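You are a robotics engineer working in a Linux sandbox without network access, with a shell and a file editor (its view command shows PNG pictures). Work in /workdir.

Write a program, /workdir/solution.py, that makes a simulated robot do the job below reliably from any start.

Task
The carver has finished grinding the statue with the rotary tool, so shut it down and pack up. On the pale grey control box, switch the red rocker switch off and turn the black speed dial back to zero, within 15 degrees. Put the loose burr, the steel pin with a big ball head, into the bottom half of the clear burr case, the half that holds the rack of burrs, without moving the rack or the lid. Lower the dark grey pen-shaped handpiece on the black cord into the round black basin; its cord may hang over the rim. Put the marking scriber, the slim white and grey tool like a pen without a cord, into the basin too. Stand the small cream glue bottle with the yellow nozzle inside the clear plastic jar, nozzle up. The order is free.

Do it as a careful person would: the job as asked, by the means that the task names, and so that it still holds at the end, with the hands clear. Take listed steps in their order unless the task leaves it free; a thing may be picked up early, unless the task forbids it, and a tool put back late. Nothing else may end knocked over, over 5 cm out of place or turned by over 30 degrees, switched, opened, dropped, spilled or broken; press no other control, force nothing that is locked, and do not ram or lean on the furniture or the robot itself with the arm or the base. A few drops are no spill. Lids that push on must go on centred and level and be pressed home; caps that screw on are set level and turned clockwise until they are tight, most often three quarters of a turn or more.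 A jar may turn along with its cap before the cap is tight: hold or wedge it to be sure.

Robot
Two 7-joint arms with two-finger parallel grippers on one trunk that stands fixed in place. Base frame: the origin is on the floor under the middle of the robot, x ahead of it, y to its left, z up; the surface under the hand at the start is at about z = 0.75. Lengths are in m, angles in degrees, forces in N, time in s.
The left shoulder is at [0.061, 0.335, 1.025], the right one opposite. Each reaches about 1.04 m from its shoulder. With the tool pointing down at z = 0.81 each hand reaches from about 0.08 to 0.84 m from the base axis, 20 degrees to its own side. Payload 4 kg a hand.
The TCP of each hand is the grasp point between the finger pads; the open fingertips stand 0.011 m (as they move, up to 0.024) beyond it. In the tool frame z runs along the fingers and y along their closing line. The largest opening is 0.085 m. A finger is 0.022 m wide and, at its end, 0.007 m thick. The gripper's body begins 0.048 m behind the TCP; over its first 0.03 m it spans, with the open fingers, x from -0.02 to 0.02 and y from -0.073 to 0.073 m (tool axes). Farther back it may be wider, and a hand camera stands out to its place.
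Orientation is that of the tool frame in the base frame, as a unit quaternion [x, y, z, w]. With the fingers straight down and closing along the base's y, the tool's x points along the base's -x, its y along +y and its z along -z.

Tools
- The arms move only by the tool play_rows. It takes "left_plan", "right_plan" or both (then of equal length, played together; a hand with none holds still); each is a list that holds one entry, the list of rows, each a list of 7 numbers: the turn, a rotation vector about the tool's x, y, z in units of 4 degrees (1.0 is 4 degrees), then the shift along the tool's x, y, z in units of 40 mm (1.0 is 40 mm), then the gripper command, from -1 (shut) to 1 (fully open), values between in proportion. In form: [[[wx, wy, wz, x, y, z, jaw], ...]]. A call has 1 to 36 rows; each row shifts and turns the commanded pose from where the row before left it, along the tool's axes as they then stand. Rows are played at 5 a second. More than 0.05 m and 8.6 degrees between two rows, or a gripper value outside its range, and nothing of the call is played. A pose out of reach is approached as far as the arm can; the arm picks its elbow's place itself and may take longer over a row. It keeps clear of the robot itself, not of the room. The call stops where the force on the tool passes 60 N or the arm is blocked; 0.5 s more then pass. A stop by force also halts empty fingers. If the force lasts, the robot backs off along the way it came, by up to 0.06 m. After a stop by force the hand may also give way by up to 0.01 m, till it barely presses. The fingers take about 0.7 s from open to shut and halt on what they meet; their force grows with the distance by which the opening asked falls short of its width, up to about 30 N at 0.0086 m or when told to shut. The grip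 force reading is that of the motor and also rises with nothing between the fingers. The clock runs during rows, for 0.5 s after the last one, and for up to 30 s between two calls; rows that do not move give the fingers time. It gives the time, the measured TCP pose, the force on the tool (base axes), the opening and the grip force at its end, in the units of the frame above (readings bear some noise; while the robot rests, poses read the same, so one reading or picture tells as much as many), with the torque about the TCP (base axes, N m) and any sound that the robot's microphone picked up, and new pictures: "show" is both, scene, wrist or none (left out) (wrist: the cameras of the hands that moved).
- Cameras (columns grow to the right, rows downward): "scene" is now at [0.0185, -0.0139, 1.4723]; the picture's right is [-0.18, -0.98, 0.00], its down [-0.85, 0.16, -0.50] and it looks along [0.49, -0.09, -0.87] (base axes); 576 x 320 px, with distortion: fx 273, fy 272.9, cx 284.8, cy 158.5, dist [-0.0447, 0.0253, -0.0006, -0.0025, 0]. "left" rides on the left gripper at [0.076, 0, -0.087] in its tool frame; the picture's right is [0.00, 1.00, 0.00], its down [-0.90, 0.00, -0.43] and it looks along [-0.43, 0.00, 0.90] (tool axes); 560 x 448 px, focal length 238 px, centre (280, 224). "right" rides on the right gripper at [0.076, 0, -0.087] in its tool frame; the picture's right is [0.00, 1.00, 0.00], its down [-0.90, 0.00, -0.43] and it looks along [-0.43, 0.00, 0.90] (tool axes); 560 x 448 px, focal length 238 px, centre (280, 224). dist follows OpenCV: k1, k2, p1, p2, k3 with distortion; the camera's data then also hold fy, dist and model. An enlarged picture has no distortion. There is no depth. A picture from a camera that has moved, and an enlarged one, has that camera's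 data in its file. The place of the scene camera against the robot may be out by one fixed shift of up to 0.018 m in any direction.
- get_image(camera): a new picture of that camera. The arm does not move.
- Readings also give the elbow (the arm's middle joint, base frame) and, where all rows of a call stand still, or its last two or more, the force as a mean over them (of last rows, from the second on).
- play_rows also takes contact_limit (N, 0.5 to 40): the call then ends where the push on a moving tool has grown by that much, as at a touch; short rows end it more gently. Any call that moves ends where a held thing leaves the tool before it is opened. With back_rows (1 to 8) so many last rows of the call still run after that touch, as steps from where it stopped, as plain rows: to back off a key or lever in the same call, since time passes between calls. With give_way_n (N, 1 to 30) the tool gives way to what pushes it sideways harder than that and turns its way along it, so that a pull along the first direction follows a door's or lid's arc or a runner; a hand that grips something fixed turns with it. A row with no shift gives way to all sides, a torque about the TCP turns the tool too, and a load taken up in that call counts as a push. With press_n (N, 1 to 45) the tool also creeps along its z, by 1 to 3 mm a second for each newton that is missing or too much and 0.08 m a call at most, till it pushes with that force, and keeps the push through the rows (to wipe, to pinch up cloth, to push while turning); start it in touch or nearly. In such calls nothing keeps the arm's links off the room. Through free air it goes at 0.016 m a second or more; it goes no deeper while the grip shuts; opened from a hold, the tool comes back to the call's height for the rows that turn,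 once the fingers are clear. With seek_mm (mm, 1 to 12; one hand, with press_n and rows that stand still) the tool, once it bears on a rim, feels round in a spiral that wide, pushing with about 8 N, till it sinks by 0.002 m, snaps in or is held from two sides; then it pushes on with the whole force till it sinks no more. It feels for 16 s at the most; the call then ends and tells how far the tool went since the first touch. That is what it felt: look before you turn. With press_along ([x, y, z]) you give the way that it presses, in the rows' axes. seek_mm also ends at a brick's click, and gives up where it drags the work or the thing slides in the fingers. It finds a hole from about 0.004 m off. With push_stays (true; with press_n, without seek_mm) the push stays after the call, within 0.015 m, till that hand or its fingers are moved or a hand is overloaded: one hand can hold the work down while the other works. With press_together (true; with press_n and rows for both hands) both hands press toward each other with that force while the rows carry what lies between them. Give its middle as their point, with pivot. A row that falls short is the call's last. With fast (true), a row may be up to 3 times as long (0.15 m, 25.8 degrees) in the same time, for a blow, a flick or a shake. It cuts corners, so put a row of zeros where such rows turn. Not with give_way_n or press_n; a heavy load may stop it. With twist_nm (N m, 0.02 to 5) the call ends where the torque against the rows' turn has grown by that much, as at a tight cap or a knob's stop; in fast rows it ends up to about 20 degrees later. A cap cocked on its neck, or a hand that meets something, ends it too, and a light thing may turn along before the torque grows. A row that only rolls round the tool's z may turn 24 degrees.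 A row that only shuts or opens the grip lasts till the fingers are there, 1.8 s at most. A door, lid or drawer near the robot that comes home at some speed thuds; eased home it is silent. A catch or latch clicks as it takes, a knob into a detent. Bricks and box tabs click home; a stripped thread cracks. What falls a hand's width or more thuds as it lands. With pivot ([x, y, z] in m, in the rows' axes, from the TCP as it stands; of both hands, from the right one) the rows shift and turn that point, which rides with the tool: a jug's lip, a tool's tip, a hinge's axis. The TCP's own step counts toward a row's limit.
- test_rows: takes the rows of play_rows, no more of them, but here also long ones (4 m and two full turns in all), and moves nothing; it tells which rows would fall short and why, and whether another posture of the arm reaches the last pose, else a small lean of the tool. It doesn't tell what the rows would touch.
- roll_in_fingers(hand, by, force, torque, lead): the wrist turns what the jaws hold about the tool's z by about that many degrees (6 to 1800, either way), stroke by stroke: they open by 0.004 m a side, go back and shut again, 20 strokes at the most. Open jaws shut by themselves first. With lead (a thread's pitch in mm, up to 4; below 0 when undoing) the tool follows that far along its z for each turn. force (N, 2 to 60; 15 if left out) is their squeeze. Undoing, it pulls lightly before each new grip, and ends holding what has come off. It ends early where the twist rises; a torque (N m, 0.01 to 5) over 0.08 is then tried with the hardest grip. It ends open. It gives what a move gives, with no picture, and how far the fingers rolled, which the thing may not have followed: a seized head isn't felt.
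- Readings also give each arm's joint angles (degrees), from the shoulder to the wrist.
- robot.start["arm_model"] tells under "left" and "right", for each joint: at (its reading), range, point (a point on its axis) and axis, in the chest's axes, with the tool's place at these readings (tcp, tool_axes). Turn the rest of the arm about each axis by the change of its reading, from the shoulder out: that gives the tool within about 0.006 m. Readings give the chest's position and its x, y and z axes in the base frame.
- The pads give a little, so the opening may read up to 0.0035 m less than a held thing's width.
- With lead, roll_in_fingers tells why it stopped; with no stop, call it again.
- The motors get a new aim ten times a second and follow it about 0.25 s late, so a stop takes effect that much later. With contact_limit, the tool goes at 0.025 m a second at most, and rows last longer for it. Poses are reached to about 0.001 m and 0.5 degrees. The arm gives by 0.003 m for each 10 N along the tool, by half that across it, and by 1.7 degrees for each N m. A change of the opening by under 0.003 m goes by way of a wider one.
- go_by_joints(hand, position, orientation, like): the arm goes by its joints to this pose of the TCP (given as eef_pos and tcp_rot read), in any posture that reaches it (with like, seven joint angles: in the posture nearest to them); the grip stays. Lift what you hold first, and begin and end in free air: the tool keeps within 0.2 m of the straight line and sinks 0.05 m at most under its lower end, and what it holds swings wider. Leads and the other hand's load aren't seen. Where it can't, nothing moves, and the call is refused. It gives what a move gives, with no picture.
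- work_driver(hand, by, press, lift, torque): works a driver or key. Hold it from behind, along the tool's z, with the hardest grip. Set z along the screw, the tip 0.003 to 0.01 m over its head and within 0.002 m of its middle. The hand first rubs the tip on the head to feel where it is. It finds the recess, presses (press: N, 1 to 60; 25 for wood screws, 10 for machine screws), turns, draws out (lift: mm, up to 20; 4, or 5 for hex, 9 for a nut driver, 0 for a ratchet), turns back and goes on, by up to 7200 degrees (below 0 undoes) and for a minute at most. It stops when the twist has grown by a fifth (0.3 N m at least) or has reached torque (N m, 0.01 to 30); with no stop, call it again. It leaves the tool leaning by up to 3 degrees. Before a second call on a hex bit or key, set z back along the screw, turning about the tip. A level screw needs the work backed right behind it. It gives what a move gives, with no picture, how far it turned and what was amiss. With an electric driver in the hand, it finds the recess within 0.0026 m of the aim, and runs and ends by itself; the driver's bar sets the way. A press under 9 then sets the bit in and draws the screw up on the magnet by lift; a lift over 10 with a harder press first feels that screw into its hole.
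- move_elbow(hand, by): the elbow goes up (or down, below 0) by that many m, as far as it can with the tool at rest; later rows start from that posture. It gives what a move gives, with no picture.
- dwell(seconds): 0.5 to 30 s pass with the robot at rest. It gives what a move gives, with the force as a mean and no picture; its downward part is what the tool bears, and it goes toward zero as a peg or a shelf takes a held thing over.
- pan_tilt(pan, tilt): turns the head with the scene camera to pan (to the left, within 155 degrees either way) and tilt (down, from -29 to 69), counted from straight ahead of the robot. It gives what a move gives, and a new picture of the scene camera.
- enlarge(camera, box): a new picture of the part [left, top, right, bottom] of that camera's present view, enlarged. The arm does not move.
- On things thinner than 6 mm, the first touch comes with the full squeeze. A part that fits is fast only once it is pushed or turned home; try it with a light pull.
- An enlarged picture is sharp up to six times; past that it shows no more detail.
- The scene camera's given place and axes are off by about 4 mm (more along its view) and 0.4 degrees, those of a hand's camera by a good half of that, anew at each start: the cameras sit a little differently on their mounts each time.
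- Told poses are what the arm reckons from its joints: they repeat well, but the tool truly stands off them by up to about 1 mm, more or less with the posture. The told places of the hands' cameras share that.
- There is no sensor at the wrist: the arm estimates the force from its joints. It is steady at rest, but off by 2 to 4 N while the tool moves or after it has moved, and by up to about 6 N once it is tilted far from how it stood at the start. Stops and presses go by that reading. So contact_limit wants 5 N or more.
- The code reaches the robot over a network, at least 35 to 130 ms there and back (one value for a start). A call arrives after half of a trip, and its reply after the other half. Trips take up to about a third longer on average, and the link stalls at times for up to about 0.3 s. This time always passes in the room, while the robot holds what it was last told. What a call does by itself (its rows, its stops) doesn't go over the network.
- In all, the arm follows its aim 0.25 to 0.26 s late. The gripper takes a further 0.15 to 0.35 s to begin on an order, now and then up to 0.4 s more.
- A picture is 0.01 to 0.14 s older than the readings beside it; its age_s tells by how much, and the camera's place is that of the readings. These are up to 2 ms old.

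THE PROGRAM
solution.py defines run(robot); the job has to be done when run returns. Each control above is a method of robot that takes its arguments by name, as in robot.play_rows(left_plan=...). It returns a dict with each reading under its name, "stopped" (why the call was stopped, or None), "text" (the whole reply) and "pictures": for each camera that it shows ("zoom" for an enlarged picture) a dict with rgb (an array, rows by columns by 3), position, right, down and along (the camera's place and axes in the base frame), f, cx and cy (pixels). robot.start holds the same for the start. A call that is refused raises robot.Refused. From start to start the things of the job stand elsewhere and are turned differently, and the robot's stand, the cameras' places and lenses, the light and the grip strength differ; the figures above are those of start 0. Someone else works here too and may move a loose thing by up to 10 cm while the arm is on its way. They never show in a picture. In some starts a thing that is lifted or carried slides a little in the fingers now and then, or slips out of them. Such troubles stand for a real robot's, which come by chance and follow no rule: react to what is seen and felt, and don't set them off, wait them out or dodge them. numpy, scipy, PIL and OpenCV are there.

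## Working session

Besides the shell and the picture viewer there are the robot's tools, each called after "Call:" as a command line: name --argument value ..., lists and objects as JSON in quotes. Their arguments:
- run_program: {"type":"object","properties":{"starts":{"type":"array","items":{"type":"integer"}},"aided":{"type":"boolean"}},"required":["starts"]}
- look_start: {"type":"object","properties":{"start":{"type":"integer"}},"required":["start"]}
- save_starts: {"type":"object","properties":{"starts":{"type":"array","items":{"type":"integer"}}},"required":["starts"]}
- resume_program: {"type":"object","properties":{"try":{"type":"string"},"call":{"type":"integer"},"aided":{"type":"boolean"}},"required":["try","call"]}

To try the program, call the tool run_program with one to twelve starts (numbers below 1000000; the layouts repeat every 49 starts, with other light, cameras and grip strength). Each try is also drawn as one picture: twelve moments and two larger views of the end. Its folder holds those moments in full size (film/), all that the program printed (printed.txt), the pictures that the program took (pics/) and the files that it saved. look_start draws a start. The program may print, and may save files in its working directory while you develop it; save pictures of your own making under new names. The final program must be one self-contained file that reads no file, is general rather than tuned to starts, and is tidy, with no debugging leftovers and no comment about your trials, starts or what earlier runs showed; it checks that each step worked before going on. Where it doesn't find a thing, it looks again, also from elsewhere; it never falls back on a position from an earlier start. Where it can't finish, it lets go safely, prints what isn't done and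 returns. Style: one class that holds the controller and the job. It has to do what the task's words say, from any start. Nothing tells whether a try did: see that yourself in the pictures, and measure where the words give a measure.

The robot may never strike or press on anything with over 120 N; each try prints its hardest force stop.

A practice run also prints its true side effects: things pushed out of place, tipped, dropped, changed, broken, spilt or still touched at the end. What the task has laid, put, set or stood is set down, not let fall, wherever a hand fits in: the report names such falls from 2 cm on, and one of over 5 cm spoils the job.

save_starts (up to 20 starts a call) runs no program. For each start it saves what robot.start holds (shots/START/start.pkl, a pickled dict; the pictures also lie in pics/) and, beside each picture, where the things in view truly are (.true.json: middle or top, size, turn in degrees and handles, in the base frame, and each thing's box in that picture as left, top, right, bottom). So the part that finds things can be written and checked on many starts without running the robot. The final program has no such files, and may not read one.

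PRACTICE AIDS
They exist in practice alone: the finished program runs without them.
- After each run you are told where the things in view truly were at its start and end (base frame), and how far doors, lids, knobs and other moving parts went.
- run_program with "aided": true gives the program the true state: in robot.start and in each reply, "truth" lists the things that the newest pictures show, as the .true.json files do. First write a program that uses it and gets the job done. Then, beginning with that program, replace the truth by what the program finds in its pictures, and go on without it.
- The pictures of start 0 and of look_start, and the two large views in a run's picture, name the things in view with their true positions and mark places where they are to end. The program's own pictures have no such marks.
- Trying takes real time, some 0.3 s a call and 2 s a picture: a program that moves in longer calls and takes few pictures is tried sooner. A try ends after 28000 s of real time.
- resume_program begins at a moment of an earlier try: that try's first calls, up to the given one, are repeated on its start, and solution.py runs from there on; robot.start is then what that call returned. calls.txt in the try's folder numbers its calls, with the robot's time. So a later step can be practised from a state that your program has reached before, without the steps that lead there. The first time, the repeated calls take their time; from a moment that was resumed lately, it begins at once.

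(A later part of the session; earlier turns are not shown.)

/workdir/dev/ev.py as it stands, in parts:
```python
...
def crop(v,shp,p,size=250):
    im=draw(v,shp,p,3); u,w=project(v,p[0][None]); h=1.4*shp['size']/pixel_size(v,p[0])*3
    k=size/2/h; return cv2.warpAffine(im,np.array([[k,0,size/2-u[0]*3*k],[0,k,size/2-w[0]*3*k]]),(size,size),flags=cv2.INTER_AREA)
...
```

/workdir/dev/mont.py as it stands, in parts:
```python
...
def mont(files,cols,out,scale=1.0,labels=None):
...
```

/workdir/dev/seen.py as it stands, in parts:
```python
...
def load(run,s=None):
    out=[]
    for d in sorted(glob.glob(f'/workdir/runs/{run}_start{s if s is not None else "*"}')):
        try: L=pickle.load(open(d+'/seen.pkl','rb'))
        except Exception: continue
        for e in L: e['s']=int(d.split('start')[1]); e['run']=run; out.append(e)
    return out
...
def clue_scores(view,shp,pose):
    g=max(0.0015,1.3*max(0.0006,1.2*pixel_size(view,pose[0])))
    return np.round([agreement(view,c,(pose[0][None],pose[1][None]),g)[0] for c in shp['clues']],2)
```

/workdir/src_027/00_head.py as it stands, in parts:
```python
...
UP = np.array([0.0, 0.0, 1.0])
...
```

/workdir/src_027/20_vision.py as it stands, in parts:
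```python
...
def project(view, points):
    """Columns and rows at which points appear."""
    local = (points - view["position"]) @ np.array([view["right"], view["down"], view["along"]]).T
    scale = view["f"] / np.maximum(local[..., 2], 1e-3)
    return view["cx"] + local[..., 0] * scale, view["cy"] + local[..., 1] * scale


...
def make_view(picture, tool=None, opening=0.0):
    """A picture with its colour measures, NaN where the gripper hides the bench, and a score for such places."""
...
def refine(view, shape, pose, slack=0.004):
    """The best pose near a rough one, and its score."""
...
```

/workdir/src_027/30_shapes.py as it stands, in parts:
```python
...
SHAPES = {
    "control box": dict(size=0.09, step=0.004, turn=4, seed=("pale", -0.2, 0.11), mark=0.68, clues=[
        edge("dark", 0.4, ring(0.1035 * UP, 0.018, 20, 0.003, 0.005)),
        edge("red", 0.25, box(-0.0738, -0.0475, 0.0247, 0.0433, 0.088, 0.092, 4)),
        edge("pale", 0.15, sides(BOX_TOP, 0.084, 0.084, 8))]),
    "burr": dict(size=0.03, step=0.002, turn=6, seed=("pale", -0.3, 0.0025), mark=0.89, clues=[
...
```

Call:
run_program --starts '[146,147,148,149,150,151,152,153,154,155,156,157]'

```text
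start 146: the program ran to its end; ended at 271 s after 156 calls; force stops 0; side effects: none; picture: runs/027_start146/film.png
truly, at the start (base frame, m): power switch middle [0.739, -0.216, 0.842], turned to 14.0 degrees (shut -14.0, open 14.0); speed dial middle [0.799, -0.25, 0.853], turned to 150.0 degrees (shut 0.0, open 270.0); round burr middle [0.386, -0.29, 0.753], turned -90.0 degrees; burr case top [0.34, -0.203, 0.754], turned -164.0 degrees; rotary handpiece middle [0.677, 0.331, 0.763], turned 126.0 degrees; black rubber basin top [0.34, 0.09, 0.754], turned -90.0 degrees; marking scriber middle [0.506, 0.313, 0.759], turned 98.0 degrees; glue bottle middle [0.368, 0.27, 0.799], turned -31.0 degrees; plastic jar top [0.4, 0.37, 0.753], turned -90.0 degrees; plastic jar middle [0.4, 0.37, 0.797], turned -90.0 degrees; black rubber basin middle [0.34, 0.09, 0.786], turned -90.0 degrees; collet ring middle [0.676, 0.331, 0.763], turned to -0.0 degrees (shut 0.0, open 60.0); drum burr middle [0.385, -0.181, 0.781], turned -164.0 degrees; drum burr middle [0.33, -0.197, 0.781], turned -164.0 degrees; flame burr middle [0.307, -0.204, 0.781], turned -164.0 degrees; ball burr middle [0.296, -0.206, 0.779], turned -164.0 degrees
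truly, at the end (base frame, m): power switch middle [0.737, -0.216, 0.842], turned to -14.0 degrees (shut -14.0, open 14.0); speed dial middle [0.799, -0.25, 0.853], turned to 0.9 degrees (shut 0.0, open 270.0); round burr middle [0.345, -0.218, 0.757], turned 104.0 degrees; burr case top [0.34, -0.203, 0.754], turned -164.0 degrees; rotary handpiece middle [0.349, 0.099, 0.785], turned -156.0 degrees; black rubber basin top [0.34, 0.09, 0.754], turned -90.0 degrees; marking scriber middle [0.318, 0.069, 0.763], turned 132.0 degrees; glue bottle middle [0.402, 0.37, 0.803], turned -16.0 degrees; plastic jar middle [0.4, 0.37, 0.797], turned -90.0 degrees; whetstone soaking trough middle [0.56, -0.575, 0.777], turned 0.0 degrees; large whetstone middle [0.58, -0.48, 0.764], turned -10.0 degrees; rough prop block middle [0.689, 0.536, 0.772], turned -149.0 degrees
truly, parts that move: power switch turns from -14 (shut) to 14 (open) degrees: 14 at the start, -14 to 14 on the way, -14 at the end; speed dial turns from 0 (shut) to 270 (open) degrees: 150 at the start, 0.9 to 150 on the way, 0.9 at the end; collet ring turns from 0 (shut) to 60 (open) degrees: -0 at the start, -0 to -0 on the way, 0 at the end; burr rack turns from 0 (shut) to 75 (open) degrees: 72.1 at the start, 72.1 to 72.1 on the way, 72.1 at the end; direction switch slides from 0 (shut) to 16 (open) mm: 0 at the start, 0 to 0 on the way, 0 at the end; burr case lid turns from 0 (shut) to 180 (open) degrees: 180 at the start, 180 to 180 on the way, 180 at the end
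All done.

start 147: the program ran to its end; ended at 264 s after 155 calls; force stops 0; side effects: none; picture: runs/027_start147/film.png
truly, at the start (base frame, m): power switch middle [0.739, -0.316, 0.842], turned to 14.0 degrees (shut -14.0, open 14.0); speed dial middle [0.799, -0.35, 0.853], turned to 150.0 degrees (shut 0.0, open 270.0); round burr middle [0.386, -0.39, 0.753], turned -90.0 degrees; burr case top [0.3, -0.291, 0.754], turned -4.0 degrees; rotary handpiece middle [0.676, 0.231, 0.763], turned 126.0 degrees; black rubber basin top [0.34, -0.01, 0.754], turned -90.0 degrees; marking scriber middle [0.506, 0.213, 0.759], turned 98.0 degrees; glue bottle middle [0.233, 0.228, 0.799], turned -176.0 degrees; plastic jar top [0.4, 0.27, 0.753], turned -90.0 degrees; plastic jar middle [0.4, 0.27, 0.797], turned -90.0 degrees; black rubber basin middle [0.34, -0.01, 0.786], turned -90.0 degrees; burr case lid middle [0.295, -0.368, 0.753], turned to 180.0 degrees (shut 0.0, open 180.0); drum burr middle [0.308, -0.3, 0.781], turned -4.0 degrees; flame burr middle [0.331, -0.302, 0.781], turned -4.0 degrees; cone burr middle [0.268, -0.297, 0.781], turned -4.0 degrees; ball burr middle [0.314, -0.302, 0.776], turned -4.0 degrees
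truly, at the end (base frame, m): power switch middle [0.737, -0.316, 0.842], turned to -14.0 degrees (shut -14.0, open 14.0); speed dial middle [0.799, -0.35, 0.853], turned to 0.6 degrees (shut 0.0, open 270.0); round burr middle [0.299, -0.28, 0.757], turned -102.0 degrees; burr case top [0.3, -0.291, 0.754], turned -4.0 degrees; rotary handpiece middle [0.336, -0.016, 0.786], turned -161.0 degrees; black rubber basin top [0.34, -0.01, 0.754], turned -90.0 degrees; marking scriber middle [0.363, 0.007, 0.763], turned 131.0 degrees; glue bottle middle [0.397, 0.27, 0.803], turned -146.0 degrees; plastic jar top [0.4, 0.27, 0.753], turned -90.0 degrees; plastic jar middle [0.4, 0.27, 0.797], turned -90.0 degrees; burr case lid middle [0.295, -0.368, 0.753], turned to 180.0 degrees (shut 0.0, open 180.0); large whetstone middle [0.58, -0.58, 0.764], turned -10.0 degrees; whetstone soaking trough middle [0.56, -0.675, 0.777], turned 0.0 degrees; ball burr middle [0.343, -0.303, 0.779], turned -4.0 degrees; flame burr middle [0.331, -0.302, 0.781], turned -4.0 degrees; needle burr middle [0.349, -0.303, 0.781], turned -4.0 degrees
truly, parts that move: power switch turns from -14 (shut) to 14 (open) degrees: 14 at the start, -14 to 14 on the way, -14 at the end; speed dial turns from 0 (shut) to 270 (open) degrees: 150 at the start, 0.2 to 150.2 on the way, 0.6 at the end; burr case lid turns from 0 (shut) to 180 (open) degrees: 180 at the start, 180 to 180 on the way, 180 at the end; collet ring turns from 0 (shut) to 60 (open) degrees: -0 at the start, -0 to -0 on the way, 0 at the end; burr rack turns from 0 (shut) to 75 (open) degrees: 72.1 at the start, 72.1 to 72.1 on the way, 72.1 at the end; direction switch slides from 0 (shut) to 16 (open) mm: 0 at the start,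 0 to 0 on the way, 0 at the end
All done.

start 148: the program ran to its end; ended at 275 s after 164 calls; force stops 0; side effects: none; picture: runs/027_start148/film.png
truly, at the start (base frame, m): power switch middle [0.739, -0.266, 0.842], turned to 14.0 degrees (shut -14.0, open 14.0); speed dial middle [0.799, -0.3, 0.853], turned to 150.0 degrees (shut 0.0, open 270.0); round burr middle [0.386, -0.34, 0.753], turned -90.0 degrees; burr case top [0.265, -0.246, 0.754], turned -66.0 degrees; rotary handpiece middle [0.676, 0.281, 0.763], turned 126.0 degrees; black rubber basin top [0.34, 0.04, 0.754], turned -90.0 degrees; marking scriber middle [0.506, 0.263, 0.759], turned 98.0 degrees; glue bottle middle [0.23, 0.259, 0.799], turned -180.0 degrees; plastic jar top [0.4, 0.32, 0.753], turned -90.0 degrees; plastic jar middle [0.4, 0.32, 0.797], turned -90.0 degrees; black rubber basin middle [0.34, 0.04, 0.786], turned -90.0 degrees; whetstone soaking trough middle [0.56, -0.625, 0.777], turned 0.0 degrees; needle burr middle [0.277, -0.294, 0.781], turned -67.0 degrees; ball burr middle [0.274, -0.289, 0.779], turned -67.0 degrees; large whetstone middle [0.58, -0.53, 0.764], turned -10.0 degrees; drum burr middle [0.271, -0.284, 0.776], turned -67.0 degrees
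truly, at the end (base frame, m): power switch middle [0.737, -0.266, 0.842], turned to -14.0 degrees (shut -14.0, open 14.0); speed dial middle [0.799, -0.3, 0.853], turned to 1.6 degrees (shut 0.0, open 270.0); round burr middle [0.27, -0.247, 0.757], turned 42.0 degrees; burr case top [0.265, -0.246, 0.754], turned -66.0 degrees; rotary handpiece middle [0.352, 0.049, 0.786], turned -158.0 degrees; black rubber basin top [0.34, 0.04, 0.754], turned -90.0 degrees; marking scriber middle [0.316, 0.021, 0.763], turned 131.0 degrees; glue bottle middle [0.397, 0.321, 0.803], turned -150.0 degrees; plastic jar middle [0.4, 0.32, 0.797], turned -90.0 degrees; whetstone soaking trough middle [0.56, -0.625, 0.777], turned 0.0 degrees; large whetstone middle [0.58, -0.53, 0.764], turned -10.0 degrees; drum burr middle [0.26, -0.257, 0.781], turned -66.0 degrees; rough prop block middle [0.689, 0.486, 0.772], turned -149.0 degrees; rough prop block middle [0.659, 0.649, 0.772], turned -143.0 degrees; burr rack middle [0.252, -0.251, 0.765], turned to 72.1 degrees (shut 0.0, open 75.0)
truly, parts that move: power switch turns from -14 (shut) to 14 (open) degrees: 14 at the start, -14 to 14 on the way, -14 at the end; speed dial turns from 0 (shut) to 270 (open) degrees: 150 at the start, 1.2 to 150 on the way, 1.6 at the end; collet ring turns from 0 (shut) to 60 (open) degrees: -0 at the start, -0 to -0 on the way, 0 at the end; burr rack turns from 0 (shut) to 75 (open) degrees: 72.1 at the start, 72.1 to 72.1 on the way, 72.1 at the end; burr case lid turns from 0 (shut) to 180 (open) degrees: 180 at the start, 180 to 180 on the way, 180 at the end; direction switch slides from 0 (shut) to 16 (open) mm: 0 at the start, 0 to 0 on the way, 0 at the end
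All done.

start 149: the program ran to its end; ended at 274 s after 155 calls; force stops 0; side effects: none; picture: runs/027_start149/film.png
truly, at the start (base frame, m): power switch middle [0.739, -0.316, 0.842], turned to 14.0 degrees (shut -14.0, open 14.0); speed dial middle [0.799, -0.35, 0.853], turned to 150.0 degrees (shut 0.0, open 270.0); round burr middle [0.386, -0.39, 0.753], turned -90.0 degrees; burr case top [0.345, -0.241, 0.754], turned 84.0 degrees; rotary handpiece middle [0.676, 0.231, 0.763], turned 126.0 degrees; black rubber basin top [0.34, -0.01, 0.754], turned -90.0 degrees; marking scriber middle [0.506, 0.213, 0.759], turned 98.0 degrees; glue bottle middle [0.381, 0.354, 0.799], turned -121.0 degrees; plastic jar top [0.4, 0.27, 0.753], turned -90.0 degrees; plastic jar middle [0.4, 0.27, 0.797], turned -90.0 degrees; collet ring middle [0.676, 0.231, 0.763], turned to -0.0 degrees (shut 0.0, open 60.0); black rubber basin middle [0.34, -0.01, 0.786], turned -90.0 degrees; rough prop block middle [0.689, 0.436, 0.772], turned -149.0 degrees; whetstone soaking trough middle [0.56, -0.675, 0.777], turned 0.0 degrees; drum burr middle [0.35, -0.291, 0.781], turned 82.0 degrees; large whetstone middle [0.58, -0.58, 0.764], turned -10.0 degrees
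truly, at the end (base frame, m): power switch middle [0.736, -0.317, 0.842], turned to -14.0 degrees (shut -14.0, open 14.0); speed dial middle [0.799, -0.35, 0.853], turned to -0.0 degrees (shut 0.0, open 270.0); round burr middle [0.346, -0.237, 0.757], turned -170.0 degrees; burr case top [0.345, -0.241, 0.754], turned 84.0 degrees; rotary handpiece middle [0.352, -0.004, 0.786], turned -163.0 degrees; black rubber basin top [0.34, -0.01, 0.754], turned -90.0 degrees; marking scriber middle [0.318, -0.032, 0.763], turned 132.0 degrees; glue bottle middle [0.401, 0.27, 0.803], turned -91.0 degrees; plastic jar top [0.4, 0.27, 0.753], turned -90.0 degrees; plastic jar middle [0.4, 0.27, 0.797], turned -90.0 degrees; large whetstone middle [0.58, -0.58, 0.764], turned -10.0 degrees; whetstone soaking trough middle [0.56, -0.675, 0.777], turned 0.0 degrees; drum burr middle [0.35, -0.291, 0.781], turned 82.0 degrees; ball burr middle [0.351, -0.285, 0.779], turned 82.0 degrees; cone burr middle [0.352, -0.273, 0.781], turned 84.0 degrees; flame burr middle [0.353, -0.268, 0.778], turned 84.0 degrees
truly, parts that move: power switch turns from -14 (shut) to 14 (open) degrees: 14 at the start, -14 to 14 on the way, -14 at the end; speed dial turns from 0 (shut) to 270 (open) degrees: 150 at the start, -0 to 150 on the way, -0 at the end; collet ring turns from 0 (shut) to 60 (open) degrees: -0 at the start, -0 to -0 on the way, 0 at the end; burr case lid turns from 0 (shut) to 180 (open) degrees: 175.8 at the start, 175.8 to 176 on the way, 176 at the end; direction switch slides from 0 (shut) to 16 (open) mm: 0 at the start, 0 to 0 on the way, 0 at the end; burr rack turns from 0 (shut) to 75 (open) degrees: 75 at the start, 74.9 to 75 on the way, 74.9 at the end
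All done.

start 150: the program ran to its end; ended at 270 s after 165 calls; force stops 0; side effects: none; picture: runs/027_start150/film.png
truly, at the start (base frame, m): speed dial middle [0.849, -0.3, 0.853], turned to 150.0 degrees (shut 0.0, open 270.0); round burr middle [0.436, -0.34, 0.753], turned -90.0 degrees; burr case top [0.402, -0.208, 0.754], turned -76.0 degrees; rotary handpiece middle [0.726, 0.281, 0.763], turned 126.0 degrees; black rubber basin top [0.39, 0.04, 0.754], turned -90.0 degrees; marking scriber middle [0.556, 0.263, 0.759], turned 98.0 degrees; glue bottle middle [0.278, 0.303, 0.799], turned -50.0 degrees; plastic jar top [0.45, 0.32, 0.753], turned -90.0 degrees; whetstone soaking trough middle [0.61, -0.625, 0.777], turned 0.0 degrees; plastic jar middle [0.45, 0.32, 0.797], turned -90.0 degrees; large whetstone middle [0.63, -0.53, 0.764], turned -10.0 degrees; black rubber basin middle [0.39, 0.04, 0.786], turned -90.0 degrees
truly, at the end (base frame, m): power switch middle [0.787, -0.266, 0.842], turned to -14.0 degrees (shut -14.0, open 14.0); speed dial middle [0.849, -0.3, 0.853], turned to -0.0 degrees (shut 0.0, open 270.0); round burr middle [0.421, -0.205, 0.757], turned 12.0 degrees; burr case top [0.402, -0.208, 0.754], turned -76.0 degrees; rotary handpiece middle [0.401, 0.049, 0.786], turned -158.0 degrees; black rubber basin top [0.39, 0.04, 0.754], turned -90.0 degrees; marking scriber middle [0.37, 0.018, 0.763], turned 132.0 degrees; glue bottle middle [0.446, 0.321, 0.803], turned -36.0 degrees; plastic jar top [0.45, 0.32, 0.753], turned -90.0 degrees; plastic jar middle [0.45, 0.32, 0.797], turned -90.0 degrees; whetstone soaking trough middle [0.61, -0.625, 0.777], turned 0.0 degrees; large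 whetstone middle [0.63, -0.53, 0.764], turned -10.0 degrees; needle burr middle [0.405, -0.258, 0.781], turned -76.0 degrees; ball burr middle [0.403, -0.252, 0.779], turned -76.0 degrees; drum burr middle [0.401, -0.247, 0.776], turned -76.0 degrees; flame burr middle [0.401, -0.241, 0.781], turned -76.0 degrees
truly, parts that move: speed dial turns from 0 (shut) to 270 (open) degrees: 150 at the start, -0 to 150.2 on the way, -0 at the end; collet ring turns from 0 (shut) to 60 (open) degrees: -0 at the start, -0 to -0 on the way, 0 at the end; burr rack turns from 0 (shut) to 75 (open) degrees: 72.1 at the start, 72.1 to 72.1 on the way, 72.1 at the end; burr case lid turns from 0 (shut) to 180 (open) degrees: 180 at the start, 180 to 180 on the way, 180 at the end; power switch turns from -14 (shut) to 14 (open) degrees: 14 at the start, -14 to 14 on the way, -14 at the end; direction switch slides from 0 (shut) to 16 (open) mm: 0 at the start, 0 to 0 on the way, 0 at the end
All done.

start 151: the program ran to its end; ended at 266 s after 155 calls; force stops 0; side effects: none; picture: runs/027_start151/film.png
truly, at the start (base frame, m): power switch middle [0.739, -0.266, 0.842], turned to 14.0 degrees (shut -14.0, open 14.0); speed dial middle [0.799, -0.3, 0.853], turned to 150.0 degrees (shut 0.0, open 270.0); round burr middle [0.386, -0.34, 0.753], turned -90.0 degrees; burr case top [0.224, -0.191, 0.754], turned -85.0 degrees; rotary handpiece middle [0.676, 0.281, 0.763], turned 126.0 degrees; black rubber basin top [0.34, 0.04, 0.754], turned -90.0 degrees; marking scriber middle [0.506, 0.263, 0.759], turned 98.0 degrees; glue bottle middle [0.313, 0.232, 0.799], turned 26.0 degrees; plastic jar top [0.4, 0.32, 0.753], turned -90.0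 degrees; plastic jar middle [0.4, 0.32, 0.797], turned -90.0 degrees; collet ring middle [0.676, 0.281, 0.763], turned to -0.0 degrees (shut 0.0, open 60.0); black rubber basin middle [0.34, 0.04, 0.786], turned -90.0 degrees; small lead plug middle [0.755, 0.081, 0.753], turned 82.0 degrees; handpiece cord middle [0.609, -0.079, 0.753]; whetstone soaking trough middle [0.56, -0.625, 0.777], turned 0.0 degrees; pale stick offcut middle [0.686, -0.058, 0.756], turned -68.0 degrees
truly, at the end (base frame, m): power switch middle [0.737, -0.266, 0.842], turned to -14.0 degrees (shut -14.0, open 14.0); speed dial middle [0.799, -0.3, 0.853], turned to 2.0 degrees (shut 0.0, open 270.0); round burr middle [0.241, -0.191, 0.757], turned 5.0 degrees; burr case top [0.224, -0.191, 0.754], turned -85.0 degrees; rotary handpiece middle [0.348, 0.047, 0.786], turned -158.0 degrees; black rubber basin top [0.34, 0.04, 0.754], turned -90.0 degrees; marking scriber middle [0.317, 0.017, 0.763], turned 132.0 degrees; glue bottle middle [0.402, 0.32, 0.803], turned 60.0 degrees; plastic jar middle [0.4, 0.32, 0.797], turned -90.0 degrees; whetstone soaking trough middle [0.56, -0.625, 0.777], turned 0.0 degrees; large whetstone middle [0.58, -0.53, 0.764], turned -10.0 degrees; rough prop block middle [0.689, 0.486, 0.772], turned -149.0 degrees; rough prop block middle [0.659, 0.649, 0.772], turned -143.0 degrees
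truly, parts that move: power switch turns from -14 (shut) to 14 (open) degrees: 14 at the start, -14 to 14 on the way, -14 at the end; speed dial turns from 0 (shut) to 270 (open) degrees: 150 at the start, 2 to 150.2 on the way, 2 at the end; collet ring turns from 0 (shut) to 60 (open) degrees: -0 at the start, -0 to -0 on the way, 0 at the end; burr rack turns from 0 (shut) to 75 (open) degrees: 72.1 at the start, 72.1 to 72.1 on the way, 72.1 at the end; burr case lid turns from 0 (shut) to 180 (open) degrees: 180 at the start, 180 to 180 on the way, 180 at the end; direction switch slides from 0 (shut) to 16 (open) mm: 0 at the start, 0 to 0 on the way, 0 at the end
All done.

start 152: the program ran to its end; ended at 265 s after 156 calls; force stops 0; side effects: none; picture: runs/027_start152/film.png
truly, at the start (base frame, m): power switch middle [0.789, -0.216, 0.842], turned to 14.0 degrees (shut -14.0, open 14.0); speed dial middle [0.849, -0.25, 0.853], turned to 150.0 degrees (shut 0.0, open 270.0); round burr middle [0.436, -0.29, 0.753], turned -90.0 degrees; burr case top [0.288, -0.237, 0.754], turned -5.0 degrees; rotary handpiece middle [0.727, 0.331, 0.763], turned 126.0 degrees; black rubber basin top [0.39, 0.09, 0.754], turned -90.0 degrees; marking scriber middle [0.556, 0.313, 0.759], turned 98.0 degrees; glue bottle middle [0.285, 0.293, 0.799], turned 13.0 degrees; plastic jar top [0.45, 0.37, 0.753], turned -90.0 degrees; black rubber basin middle [0.39, 0.09, 0.786], turned -90.0 degrees; plastic jar middle [0.45, 0.37, 0.797], turned -90.0 degrees; whetstone soaking trough middle [0.61, -0.575, 0.777], turned 0.0 degrees; large whetstone middle [0.63, -0.48, 0.764], turned -10.0 degrees
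truly, at the end (base frame, m): power switch middle [0.787, -0.216, 0.842], turned to -14.0 degrees (shut -14.0, open 14.0); speed dial middle [0.849, -0.25, 0.853], turned to 1.4 degrees (shut 0.0, open 270.0); round burr middle [0.289, -0.224, 0.757], turned -96.0 degrees; burr case top [0.288, -0.237, 0.754], turned -5.0 degrees; rotary handpiece middle [0.399, 0.1, 0.785], turned -155.0 degrees; black rubber basin top [0.39, 0.09, 0.754], turned -90.0 degrees; marking scriber middle [0.367, 0.069, 0.763], turned 131.0 degrees; glue bottle middle [0.446, 0.371, 0.803], turned 27.0 degrees; plastic jar middle [0.45, 0.37, 0.797], turned -90.0 degrees; whetstone soaking trough middle [0.61, -0.575, 0.777], turned 0.0 degrees; burr case lid middle [0.282, -0.314, 0.753], turned to 180.0 degrees (shut 0.0, open 180.0); large whetstone middle [0.63, -0.48, 0.764], turned -10.0 degrees; ball burr middle [0.331, -0.25, 0.779], turned -5.0 degrees; needle burr middle [0.337, -0.25, 0.781], turned -5.0 degrees; flame burr middle [0.319, -0.248, 0.781], turned -5.0 degrees; drum burr middle [0.325, -0.25, 0.776], turned -5.0 degrees
truly, parts that move: power switch turns from -14 (shut) to 14 (open) degrees: 14 at the start, -14 to 14 on the way, -14 at the end; speed dial turns from 0 (shut) to 270 (open) degrees: 150 at the start, 1.4 to 150 on the way, 1.4 at the end; burr case lid turns from 0 (shut) to 180 (open) degrees: 180 at the start, 180 to 180 on the way, 180 at the end; collet ring turns from 0 (shut) to 60 (open) degrees: -0 at the start, -0 to -0 on the way, 0 at the end; burr rack turns from 0 (shut) to 75 (open) degrees: 72.1 at the start, 72.1 to 72.1 on the way, 72.1 at the end; direction switch slides from 0 (shut) to 16 (open) mm: 0 at the start, 0 to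 0 on the way, 0 at the end
All done.

start 153: the program ran to its end; ended at 304 s after 165 calls; force stops 0; side effects: none; picture: runs/027_start153/film.png
truly, at the start (base frame, m): power switch middle [0.739, -0.316, 0.842], turned to 14.0 degrees (shut -14.0, open 14.0); speed dial middle [0.799, -0.35, 0.853], turned to 150.0 degrees (shut 0.0, open 270.0); round burr middle [0.386, -0.39, 0.753], turned -90.0 degrees; burr case top [0.267, -0.188, 0.754], turned 8.0 degrees; rotary handpiece middle [0.676, 0.231, 0.763], turned 126.0 degrees; black rubber basin top [0.34, -0.01, 0.754], turned -90.0 degrees; marking scriber middle [0.506, 0.213, 0.759], turned 98.0 degrees; glue bottle middle [0.308, 0.414, 0.799], turned 50.0 degrees; plastic jar top [0.4, 0.27, 0.753], turned -90.0 degrees; plastic jar middle [0.4, 0.27, 0.797], turned -90.0 degrees; black rubber basin middle [0.34, -0.01, 0.786], turned -90.0 degrees; whetstone soaking trough middle [0.56, -0.675, 0.777], turned 0.0 degrees; large whetstone middle [0.58, -0.58, 0.764], turned -10.0 degrees; collet ring middle [0.676, 0.231, 0.763], turned to -0.0 degrees (shut 0.0, open 60.0); burr case lid middle [0.278, -0.265, 0.753], turned to 180.0 degrees (shut 0.0, open 180.0)
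truly, at the end (base frame, m): power switch middle [0.737, -0.316, 0.842], turned to -14.0 degrees (shut -14.0, open 14.0); speed dial middle [0.799, -0.35, 0.853], turned to 0.0 degrees (shut 0.0, open 270.0); round burr middle [0.263, -0.173, 0.757], turned 98.0 degrees; burr case top [0.267, -0.188, 0.754], turned 8.0 degrees; rotary handpiece middle [0.336, -0.012, 0.785], turned -161.0 degrees; black rubber basin top [0.34, -0.01, 0.754], turned -90.0 degrees; marking scriber middle [0.362, 0.01, 0.763], turned 132.0 degrees; glue bottle middle [0.401, 0.271, 0.803], turned 30.0 degrees; plastic jar top [0.4, 0.27, 0.753], turned -90.0 degrees; plastic jar middle [0.4, 0.27, 0.797], turned -90.0 degrees; large whetstone middle [0.58, -0.58, 0.764], turned -10.0 degrees; whetstone soaking trough middle [0.56, -0.675, 0.777], turned 0.0 degrees; handpiece rest middle [0.56, -0.35, 0.765], turned -90.0 degrees; rough prop block middle [0.659, 0.599, 0.772], turned -143.0 degrees; burr case lid middle [0.278, -0.264, 0.753], turned to 180.0 degrees (shut 0.0, open 180.0); rough prop block middle [0.689, 0.436, 0.772], turned -149.0 degrees
truly, parts that move: power switch turns from -14 (shut) to 14 (open) degrees: 14 at the start, -14 to 14 on the way, -14 at the end; speed dial turns from 0 (shut) to 270 (open) degrees: 150 at the start, -0 to 150.4 on the way, 0 at the end; collet ring turns from 0 (shut) to 60 (open) degrees: -0 at the start, -0 to -0 on the way, 0 at the end; burr case lid turns from 0 (shut) to 180 (open) degrees: 180 at the start, 180 to 180 on the way, 180 at the end; burr rack turns from 0 (shut) to 75 (open) degrees: 72.1 at the start, 72.1 to 72.1 on the way, 72.1 at the end; direction switch slides from 0 (shut) to 16 (open) mm: 0 at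 the start, 0 to 0 on the way, 0 at the end
All done.

start 154: the program ran to its end; ended at 255 s after 152 calls; force stops 0; side effects: none; picture: runs/027_start154/film.png
truly, at the start (base frame, m): power switch middle [0.789, -0.266, 0.842], turned to 14.0 degrees (shut -14.0, open 14.0); speed dial middle [0.849, -0.3, 0.853], turned to 150.0 degrees (shut 0.0, open 270.0); round burr middle [0.436, -0.34, 0.753], turned -90.0 degrees; burr case top [0.332, -0.177, 0.754], turned -57.0 degrees; rotary handpiece middle [0.726, 0.281, 0.763], turned 126.0 degrees; black rubber basin top [0.39, 0.04, 0.754], turned -90.0 degrees; marking scriber middle [0.556, 0.263, 0.759], turned 98.0 degrees; glue bottle middle [0.323, 0.492, 0.799], turned -85.0 degrees; plastic jar top [0.45, 0.32, 0.753], turned -90.0 degrees; plastic jar middle [0.45, 0.32, 0.797], turned -90.0 degrees; black rubber basin middle [0.39, 0.04, 0.786], turned -90.0 degrees; whetstone soaking trough middle [0.61, -0.625, 0.777], turned 0.0 degrees; large whetstone middle [0.63, -0.53, 0.764], turned -10.0 degrees; needle burr middle [0.351, -0.223, 0.781], turned -57.0 degrees; ball burr middle [0.347, -0.218, 0.779], turned -57.0 degrees; drum burr middle [0.343, -0.214, 0.776], turned -57.0 degrees
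truly, at the end (base frame, m): power switch middle [0.787, -0.266, 0.842], turned to -14.0 degrees (shut -14.0, open 14.0); speed dial middle [0.849, -0.3, 0.853], turned to 2.2 degrees (shut 0.0, open 270.0); round burr middle [0.343, -0.17, 0.757], turned -130.0 degrees; burr case top [0.332, -0.177, 0.754], turned -57.0 degrees; rotary handpiece middle [0.399, 0.051, 0.785], turned -158.0 degrees; black rubber basin top [0.39, 0.04, 0.754], turned -90.0 degrees; marking scriber middle [0.369, 0.019, 0.763], turned 131.0 degrees; glue bottle middle [0.452, 0.321, 0.803], turned -114.0 degrees; plastic jar middle [0.45, 0.32, 0.797], turned -90.0 degrees; whetstone soaking trough middle [0.61, -0.625, 0.777], turned 0.0 degrees; large whetstone middle [0.63, -0.53, 0.764], turned -10.0 degrees; needle burr middle [0.351, -0.223, 0.781], turned -57.0 degrees; ball burr middle [0.347, -0.218, 0.779], turned -57.0 degrees
truly, parts that move: power switch turns from -14 (shut) to 14 (open) degrees: 14 at the start, -14 to 14 on the way, -14 at the end; speed dial turns from 0 (shut) to 270 (open) degrees: 150 at the start, 2.2 to 150 on the way, 2.2 at the end; collet ring turns from 0 (shut) to 60 (open) degrees: -0 at the start, -0 to -0 on the way, 0 at the end; burr rack turns from 0 (shut) to 75 (open) degrees: 72.1 at the start, 72.1 to 72.1 on the way, 72.1 at the end; burr case lid turns from 0 (shut) to 180 (open) degrees: 180 at the start, 180 to 180 on the way, 180 at the end; direction switch slides from 0 (shut) to 16 (open) mm: 0 at the start, 0 to 0 on the way, 0 at the end
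All done.

start 155: the program ran to its end; ended at 367 s after 219 calls; force stops 0; side effects: none; picture: runs/027_start155/film.png
truly, at the start (base frame, m): power switch middle [0.739, -0.266, 0.842], turned to 14.0 degrees (shut -14.0, open 14.0); speed dial middle [0.799, -0.3, 0.853], turned to 150.0 degrees (shut 0.0, open 270.0); round burr middle [0.386, -0.34, 0.753], turned -90.0 degrees; burr case top [0.345, -0.239, 0.754], turned -85.0 degrees; rotary handpiece middle [0.676, 0.281, 0.763], turned 126.0 degrees; black rubber basin top [0.34, 0.04, 0.754], turned -90.0 degrees; marking scriber middle [0.506, 0.263, 0.759], turned 98.0 degrees; glue bottle middle [0.29, 0.366, 0.799], turned -98.0 degrees; plastic jar top [0.4, 0.32, 0.753], turned -90.0 degrees; plastic jar middle [0.4, 0.32, 0.797], turned -90.0 degrees; black rubber basin middle [0.34, 0.04, 0.786], turned -90.0 degrees; whetstone soaking trough middle [0.56, -0.625, 0.777], turned 0.0 degrees; needle burr middle [0.341, -0.289, 0.781], turned -85.0 degrees; ball burr middle [0.34, -0.283, 0.779], turned -85.0 degrees; large whetstone middle [0.58, -0.53, 0.764], turned -10.0 degrees; drum burr middle [0.338, -0.277, 0.776], turned -85.0 degrees
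truly, at the end (base frame, m): power switch middle [0.738, -0.266, 0.842], turned to -14.0 degrees (shut -14.0, open 14.0); speed dial middle [0.799, -0.3, 0.853], turned to -0.0 degrees (shut 0.0, open 270.0); round burr middle [0.359, -0.238, 0.757], turned 4.0 degrees; burr case top [0.345, -0.239, 0.754], turned -85.0 degrees; rotary handpiece middle [0.347, 0.05, 0.785], turned -156.0 degrees; black rubber basin top [0.34, 0.04, 0.754], turned -90.0 degrees; marking scriber middle [0.317, 0.02, 0.763], turned 131.0 degrees; glue bottle middle [0.402, 0.321, 0.803], turned -87.0 degrees; plastic jar middle [0.4, 0.32, 0.797], turned -90.0 degrees; whetstone soaking trough middle [0.56, -0.625, 0.777], turned 0.0 degrees; large whetstone middle [0.58, -0.53, 0.764], turned -10.0 degrees; needle burr middle [0.341, -0.289, 0.781], turned -85.0 degrees; drum burr middle [0.337, -0.248, 0.781], turned -85.0 degrees; burr rack middle [0.331, -0.24, 0.765], turned to 72.1 degrees (shut 0.0, open 75.0); rough prop block middle [0.689, 0.486, 0.772], turned -149.0 degrees; rough prop block middle [0.659, 0.649, 0.772], turned -143.0 degrees
truly, parts that move: power switch turns from -14 (shut) to 14 (open) degrees: 14 at the start, -14 to 14 on the way, -14 at the end; speed dial turns from 0 (shut) to 270 (open) degrees: 150 at the start, -0 to 150 on the way, -0 at the end; collet ring turns from 0 (shut) to 60 (open) degrees: -0 at the start, -0 to -0 on the way, 0 at the end; burr rack turns from 0 (shut) to 75 (open) degrees: 72.1 at the start, 72.1 to 72.1 on the way, 72.1 at the end; burr case lid turns from 0 (shut) to 180 (open) degrees: 180 at the start, 180 to 180 on the way, 180 at the end; direction switch slides from 0 (shut) to 16 (open) mm: 0 at the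 start, 0 to 0 on the way, 0 at the end
Mishap: the control box can't be found.
Mishap: the bottle has slipped.
All done.

start 156: the program ran to its end; ended at 273 s after 164 calls; force stops 0; side effects: none; picture: runs/027_start156/film.png
truly, at the start (base frame, m): power switch middle [0.789, -0.266, 0.842], turned to 14.0 degrees (shut -14.0, open 14.0); speed dial middle [0.849, -0.3, 0.853], turned to 150.0 degrees (shut 0.0, open 270.0); round burr middle [0.436, -0.34, 0.753], turned -90.0 degrees; burr case top [0.304, -0.189, 0.754], turned 129.0 degrees; rotary handpiece middle [0.726, 0.281, 0.763], turned 126.0 degrees; black rubber basin top [0.39, 0.04, 0.754], turned -90.0 degrees; marking scriber middle [0.556, 0.263, 0.759], turned 98.0 degrees; glue bottle middle [0.383, 0.236, 0.799], turned 78.0 degrees; plastic jar top [0.45, 0.32, 0.753], turned -90.0 degrees; plastic jar middle [0.45, 0.32, 0.797], turned -90.0 degrees; drum burr middle [0.342, -0.222, 0.781], turned 129.0 degrees; cone burr middle [0.331, -0.208, 0.781], turned 129.0 degrees; ball burr middle [0.339, -0.217, 0.778], turned 129.0 degrees; drum burr middle [0.325, -0.198, 0.777], turned 129.0 degrees; flame burr middle [0.328, -0.203, 0.777], turned 129.0 degrees; needle burr middle [0.335, -0.212, 0.778], turned 129.0 degrees
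truly, at the end (base frame, m): speed dial middle [0.849, -0.3, 0.853], turned to 0.0 degrees (shut 0.0, open 270.0); round burr middle [0.292, -0.199, 0.757], turned -143.0 degrees; burr case top [0.304, -0.189, 0.754], turned 129.0 degrees; rotary handpiece middle [0.387, 0.034, 0.786], turned -162.0 degrees; black rubber basin top [0.39, 0.04, 0.754], turned -90.0 degrees; marking scriber middle [0.412, 0.059, 0.763], turned 131.0 degrees; glue bottle middle [0.451, 0.321, 0.803], turned 92.0 degrees; plastic jar middle [0.45, 0.32, 0.797], turned -90.0 degrees; whetstone soaking trough middle [0.61, -0.625, 0.777], turned 0.0 degrees; large whetstone middle [0.63, -0.53, 0.764], turned -10.0 degrees; drum burr middle [0.342, -0.222, 0.781], turned 129.0 degrees
truly, parts that move: power switch turns from -14 (shut) to 14 (open) degrees: 14 at the start, -14 to 14 on the way, -14 at the end; speed dial turns from 0 (shut) to 270 (open) degrees: 150 at the start, 0 to 150.1 on the way, 0 at the end; collet ring turns from 0 (shut) to 60 (open) degrees: -0 at the start, -0 to -0 on the way, 0 at the end; burr rack turns from 0 (shut) to 75 (open) degrees: 72.1 at the start, 72.1 to 72.1 on the way, 72.1 at the end; burr case lid turns from 0 (shut) to 180 (open) degrees: 180 at the start, 180 to 180 on the way, 180 at the end; direction switch slides from 0 (shut) to 16 (open) mm: 0 at the start, 0 to 0 on the way, -0 at the end
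All done.

start 157: the program ran to its end; ended at 271 s after 154 calls; force stops 0; side effects: none; picture: runs/027_start157/film.png
truly, at the start (base frame, m): power switch middle [0.739, -0.216, 0.842], turned to 14.0 degrees (shut -14.0, open 14.0); speed dial middle [0.799, -0.25, 0.853], turned to 150.0 degrees (shut 0.0, open 270.0); round burr middle [0.386, -0.29, 0.753], turned -90.0 degrees; burr case top [0.341, -0.199, 0.754], turned -44.0 degrees; rotary handpiece middle [0.677, 0.331, 0.763], turned 126.0 degrees; black rubber basin top [0.34, 0.09, 0.754], turned -90.0 degrees; marking scriber middle [0.506, 0.313, 0.759], turned 98.0 degrees; glue bottle middle [0.225, 0.437, 0.799], turned -7.0 degrees; plastic jar top [0.4, 0.37, 0.753], turned -90.0 degrees; plastic jar middle [0.4, 0.37, 0.797], turned -90.0 degrees; whetstone soaking trough middle [0.56, -0.575, 0.777], turned 0.0 degrees; collet ring middle [0.676, 0.331, 0.763], turned to -0.0 degrees (shut 0.0, open 60.0); large whetstone middle [0.58, -0.48, 0.764], turned -10.0 degrees; black rubber basin middle [0.34, 0.09, 0.786], turned -90.0 degrees; small lead plug middle [0.755, 0.131, 0.753], turned 82.0 degrees; handpiece cord middle [0.609, -0.029, 0.753]
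truly, at the end (base frame, m): power switch middle [0.737, -0.216, 0.842], turned to -14.0 degrees (shut -14.0, open 14.0); speed dial middle [0.799, -0.25, 0.853], turned to 0.1 degrees (shut 0.0, open 270.0); round burr middle [0.353, -0.185, 0.757], turned -140.0 degrees; burr case top [0.341, -0.199, 0.754], turned -44.0 degrees; rotary handpiece middle [0.349, 0.101, 0.786], turned -156.0 degrees; black rubber basin top [0.34, 0.09, 0.754], turned -90.0 degrees; marking scriber middle [0.319, 0.07, 0.763], turned 131.0 degrees; glue bottle middle [0.397, 0.371, 0.803], turned -38.0 degrees; plastic jar middle [0.4, 0.37, 0.797], turned -90.0 degrees; whetstone soaking trough middle [0.56, -0.575, 0.777], turned 0.0 degrees; large whetstone middle [0.58, -0.48, 0.764], turned -10.0 degrees; needle burr middle [0.37, -0.24, 0.781], turned -44.0 degrees; ball burr middle [0.366, -0.236, 0.779], turned -44.0 degrees; drum burr middle [0.361, -0.233, 0.776], turned -44.0 degrees; flame burr middle [0.358, -0.228, 0.781], turned -44.0 degrees; rough prop block middle [0.689, 0.536, 0.772], turned -149.0 degrees
truly, parts that move: power switch turns from -14 (shut) to 14 (open) degrees: 14 at the start, -14 to 14 on the way, -14 at the end; speed dial turns from 0 (shut) to 270 (open) degrees: 150 at the start, -0 to 150.2 on the way, 0.1 at the end; collet ring turns from 0 (shut) to 60 (open) degrees: -0 at the start, -0 to -0 on the way, 0 at the end; burr rack turns from 0 (shut) to 75 (open) degrees: 72.1 at the start, 72.1 to 72.1 on the way, 72.1 at the end; direction switch slides from 0 (shut) to 16 (open) mm: 0 at the start, 0 to 0 on the way, 0 at the end; burr case lid turns from 0 (shut) to 180 (open) degrees: 180 at the start, 180 to 180 on the way,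 180 at the end
All done.
```

View /workdir/runs/027_start155/film.png

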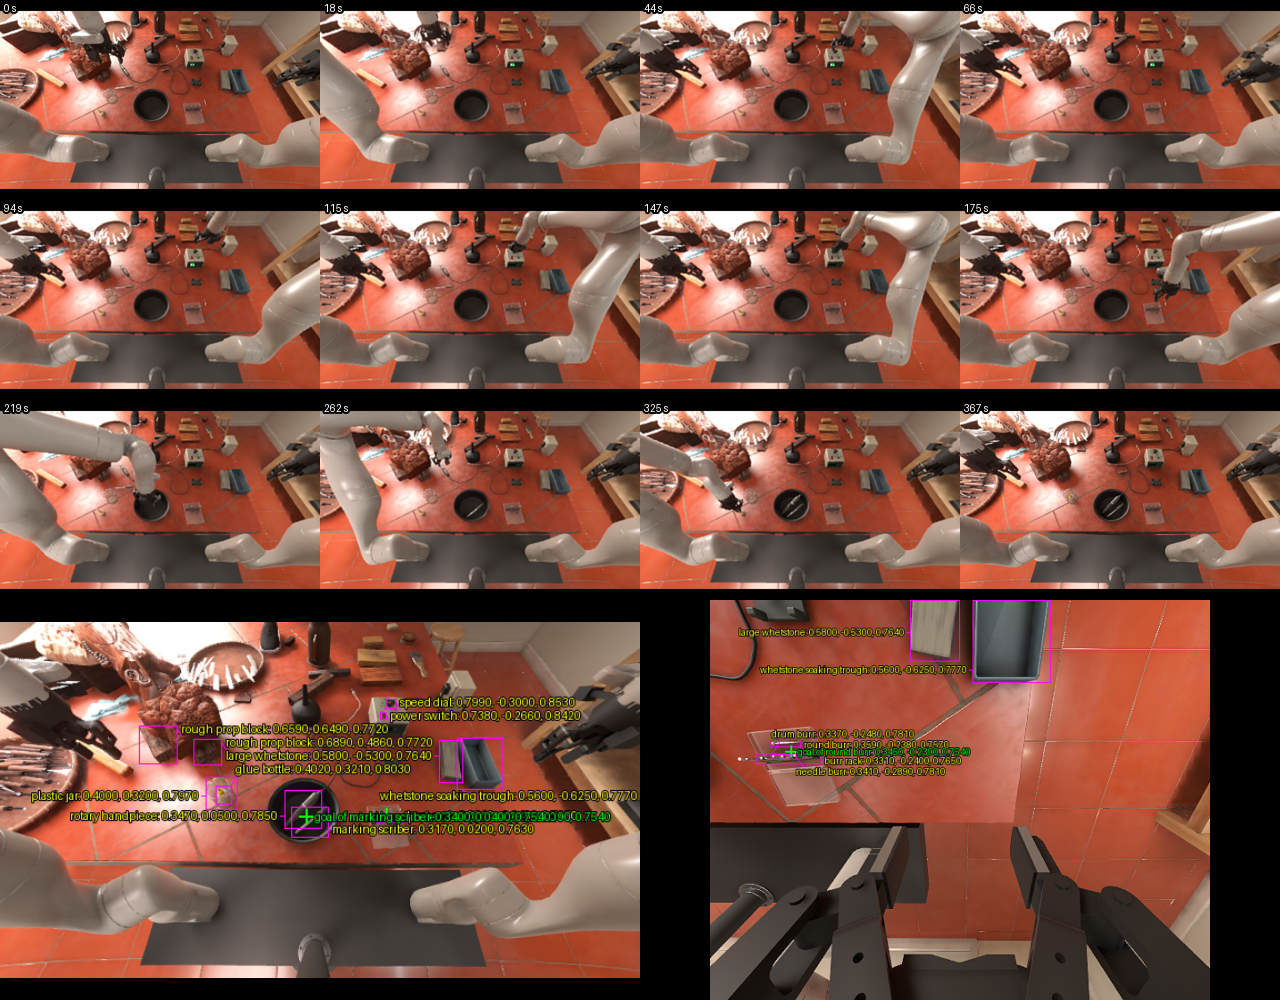

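```bash
cd /workdir/runs/027_start155; cut -c1-110 calls.txt | sed -n 1,62p; ls pics | head -60
```

```text
1 6.4 s play_rows
2 12.8 s play_rows
3 12.9 s get_image
4 13.2 s enlarge
5 13.6 s enlarge
6 13.8 s enlarge
7 16.2 s play_rows
8 16.3 s get_image
9 18.4 s enlarge
10 19.5 s enlarge
11 22.8 s play_rows
12 25.6 s play_rows
13 25.7 s get_image
14 31.4 s enlarge
15 36.9 s enlarge
16 39.7 s play_rows
17 39.9 s get_image
18 41.5 s enlarge
19 41.7 s enlarge
20 43.8 s play_rows
21 43.9 s get_image
22 44.8 s enlarge
23 46.8 s play_rows
24 46.9 s get_image
25 48.5 s enlarge
26 50.6 s play_rows
27 50.7 s get_image
28 54.4 s play_rows
29 54.5 s get_image
30 58.7 s play_rows
31 58.8 s get_image
32 62.0 s play_rows
33 62.1 s get_image
34 66.3 s play_rows
35 66.5 s get_image
36 68.2 s play_rows
37 71.8 s play_rows
38 71.9 s get_image
39 76.1 s play_rows
40 76.2 s get_image
41 79.6 s play_rows
42 79.7 s get_image
43 83.6 s play_rows
44 83.7 s get_image
45 87.2 s play_rows
46 87.3 s get_image
47 91.7 s play_rows
48 91.8 s get_image
49 93.5 s enlarge
50 95.4 s play_rows
51 95.5 s get_image
52 96.1 s enlarge
53 97.6 s play_rows
54 101.0 s play_rows
55 102.2 s play_rows
56 104.2 s play_rows
57 104.4 s get_image
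58 105.2 s enlarge
59 105.4 s get_image
60 105.6 s enlarge
61 108.6 s play_rows
62 108.7 s get_image
000_left.json
000_left.png
000_right.json
000_right.png
000_scene.json
000_scene.png
005_left.json
005_left.png
006_zoom.json
006_zoom.png
007_zoom.json
007_zoom.png
008_zoom.json
008_zoom.png
010_left.json
010_left.png
011_zoom.json
011_zoom.png
013_zoom.json
013_zoom.png
017_right.json
017_right.png
018_zoom.json
018_zoom.png
020_zoom.json
020_zoom.png
023_right.json
023_right.png
024_zoom.json
024_zoom.png
025_zoom.json
025_zoom.png
028_right.json
028_right.png
029_zoom.json
029_zoom.png
031_right.json
031_right.png
032_zoom.json
032_zoom.png
035_right.json
035_right.png
037_right.json
037_right.png
040_right.json
040_right.png
042_right.json
042_right.png
045_right.json
045_right.png
049_left.json
049_left.png
051_left.json
051_left.png
054_left.json
054_left.png
056_left.json
056_left.png
059_left.json
059_left.png
```

```bash
cd /workdir/dev; cat ../runs/027_start155/pics/023_right.json; echo; cat > t51.py <<'E'
from seen import *
from ev import crop
import json
def lp(f):
    j=json.load(open(f[:-4]+'.json')); d={k:np.array(j[k]) if isinstance(j[k],list) else j[k] for k in j}
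    d['rgb']=cv2.imread(f)[...,::-1]; return d
if __name__=='__main__':
  shp=SHAPES['control box']; ims=[];lab=[]
  for f in sorted(glob.glob('/workdir/runs/027_start155/pics/0[2-9]*.png')):
    d=lp(f); v=make_view(d); c=np.array([.799,-.3,.75]); u,w=project(v,(c+.1*UP)[None])
    if not(0<u[0]<560 and 0<w[0]<448): continue
    p,sc=refine(v,shp,(c,np.eye(3)),0.008)
    print(f[-14:],round(sc,2),clue_scores(v,shp,p),np.round(p[0],3))
    ims.append(crop(v,shp,p,400));lab.append(f[-14:]+f' {sc:.2f}')
  mont(ims[:9],3,'/workdir/view/a.png',1,lab[:9])
E
python t51.py
```

```text
{"position": [0.6913, -0.2809, 1.1417], "right": [0.0006, -1.0, 0.0009], "down": [-1.0, -0.0006, 0.011], "along": [-0.011, -0.0009, -1.0], "f": 237.7, "cx": 280.0, "cy": 224.0, "age_s": 0.043}
/023_right.png 0.82 [0.89 0.83 0.75] [ 0.8   -0.302  0.75 ]
s/024_zoom.png 0.59 [0.63 0.52 0.64] [ 0.802 -0.301  0.75 ]
s/025_zoom.png 0.61 [0.64 0.55 0.63] [ 0.802 -0.301  0.75 ]
/028_right.png 0.59 [0.71 0.87 0.34] [ 0.797 -0.301  0.75 ]
s/029_zoom.png 0.51 [0.49 0.81 0.33] [ 0.798 -0.3    0.75 ]
/031_right.png 0.83 [0.87 0.81 0.82] [ 0.801 -0.302  0.75 ]
s/032_zoom.png 0.62 [0.88 0.56 0.48] [ 0.801 -0.303  0.75 ]
/035_right.png 0.58 [0.81 0.73 0.32] [ 0.798 -0.302  0.75 ]
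/061_right.png 0.81 [0.84 0.79 0.8 ] [ 0.801 -0.302  0.75 ]
s/062_zoom.png 0.59 [0.6  0.52 0.63] [ 0.802 -0.3    0.75 ]
/065_right.png 0.76 [0.82 0.84 0.63] [ 0.799 -0.302  0.75 ]
s/066_zoom.png 0.55 [0.46 0.71 0.5 ] [ 0.799 -0.3    0.75 ]
/072_right.png 0.82 [0.91 0.74 0.82] [ 0.803 -0.302  0.75 ]
s/073_zoom.png 0.55 [0.87 0.28 0.68] [ 0.804 -0.302  0.75 ]
/074_right.png 0.81 [0.84 0.75 0.84] [ 0.803 -0.301  0.75 ]
/078_right.png 0.73 [0.9  0.84 0.52] [ 0.798 -0.302  0.75 ]
s/079_zoom.png 0.58 [0.46 0.8  0.53] [ 0.8  -0.3   0.75]
/085_right.png 0.77 [0.9  0.6  0.85] [ 0.804 -0.302  0.75 ]
s/086_zoom.png 0.6 [0.65 0.49 0.66] [ 0.805 -0.3    0.75 ]
/087_right.png 0.76 [0.83 0.61 0.85] [ 0.804 -0.301  0.75 ]
/090_right.png 0.65 [0.84 0.8  0.4 ] [ 0.797 -0.302  0.75 ]
s/092_zoom.png 0.47 [0.39 0.43 0.6 ] [ 0.8  -0.3   0.75]
/093_right.png 0.67 [0.85 0.73 0.48] [ 0.798 -0.302  0.75 ]
s/094_zoom.png 0.42 [0.79 0.3  0.3 ] [ 0.798 -0.303  0.75 ]
```

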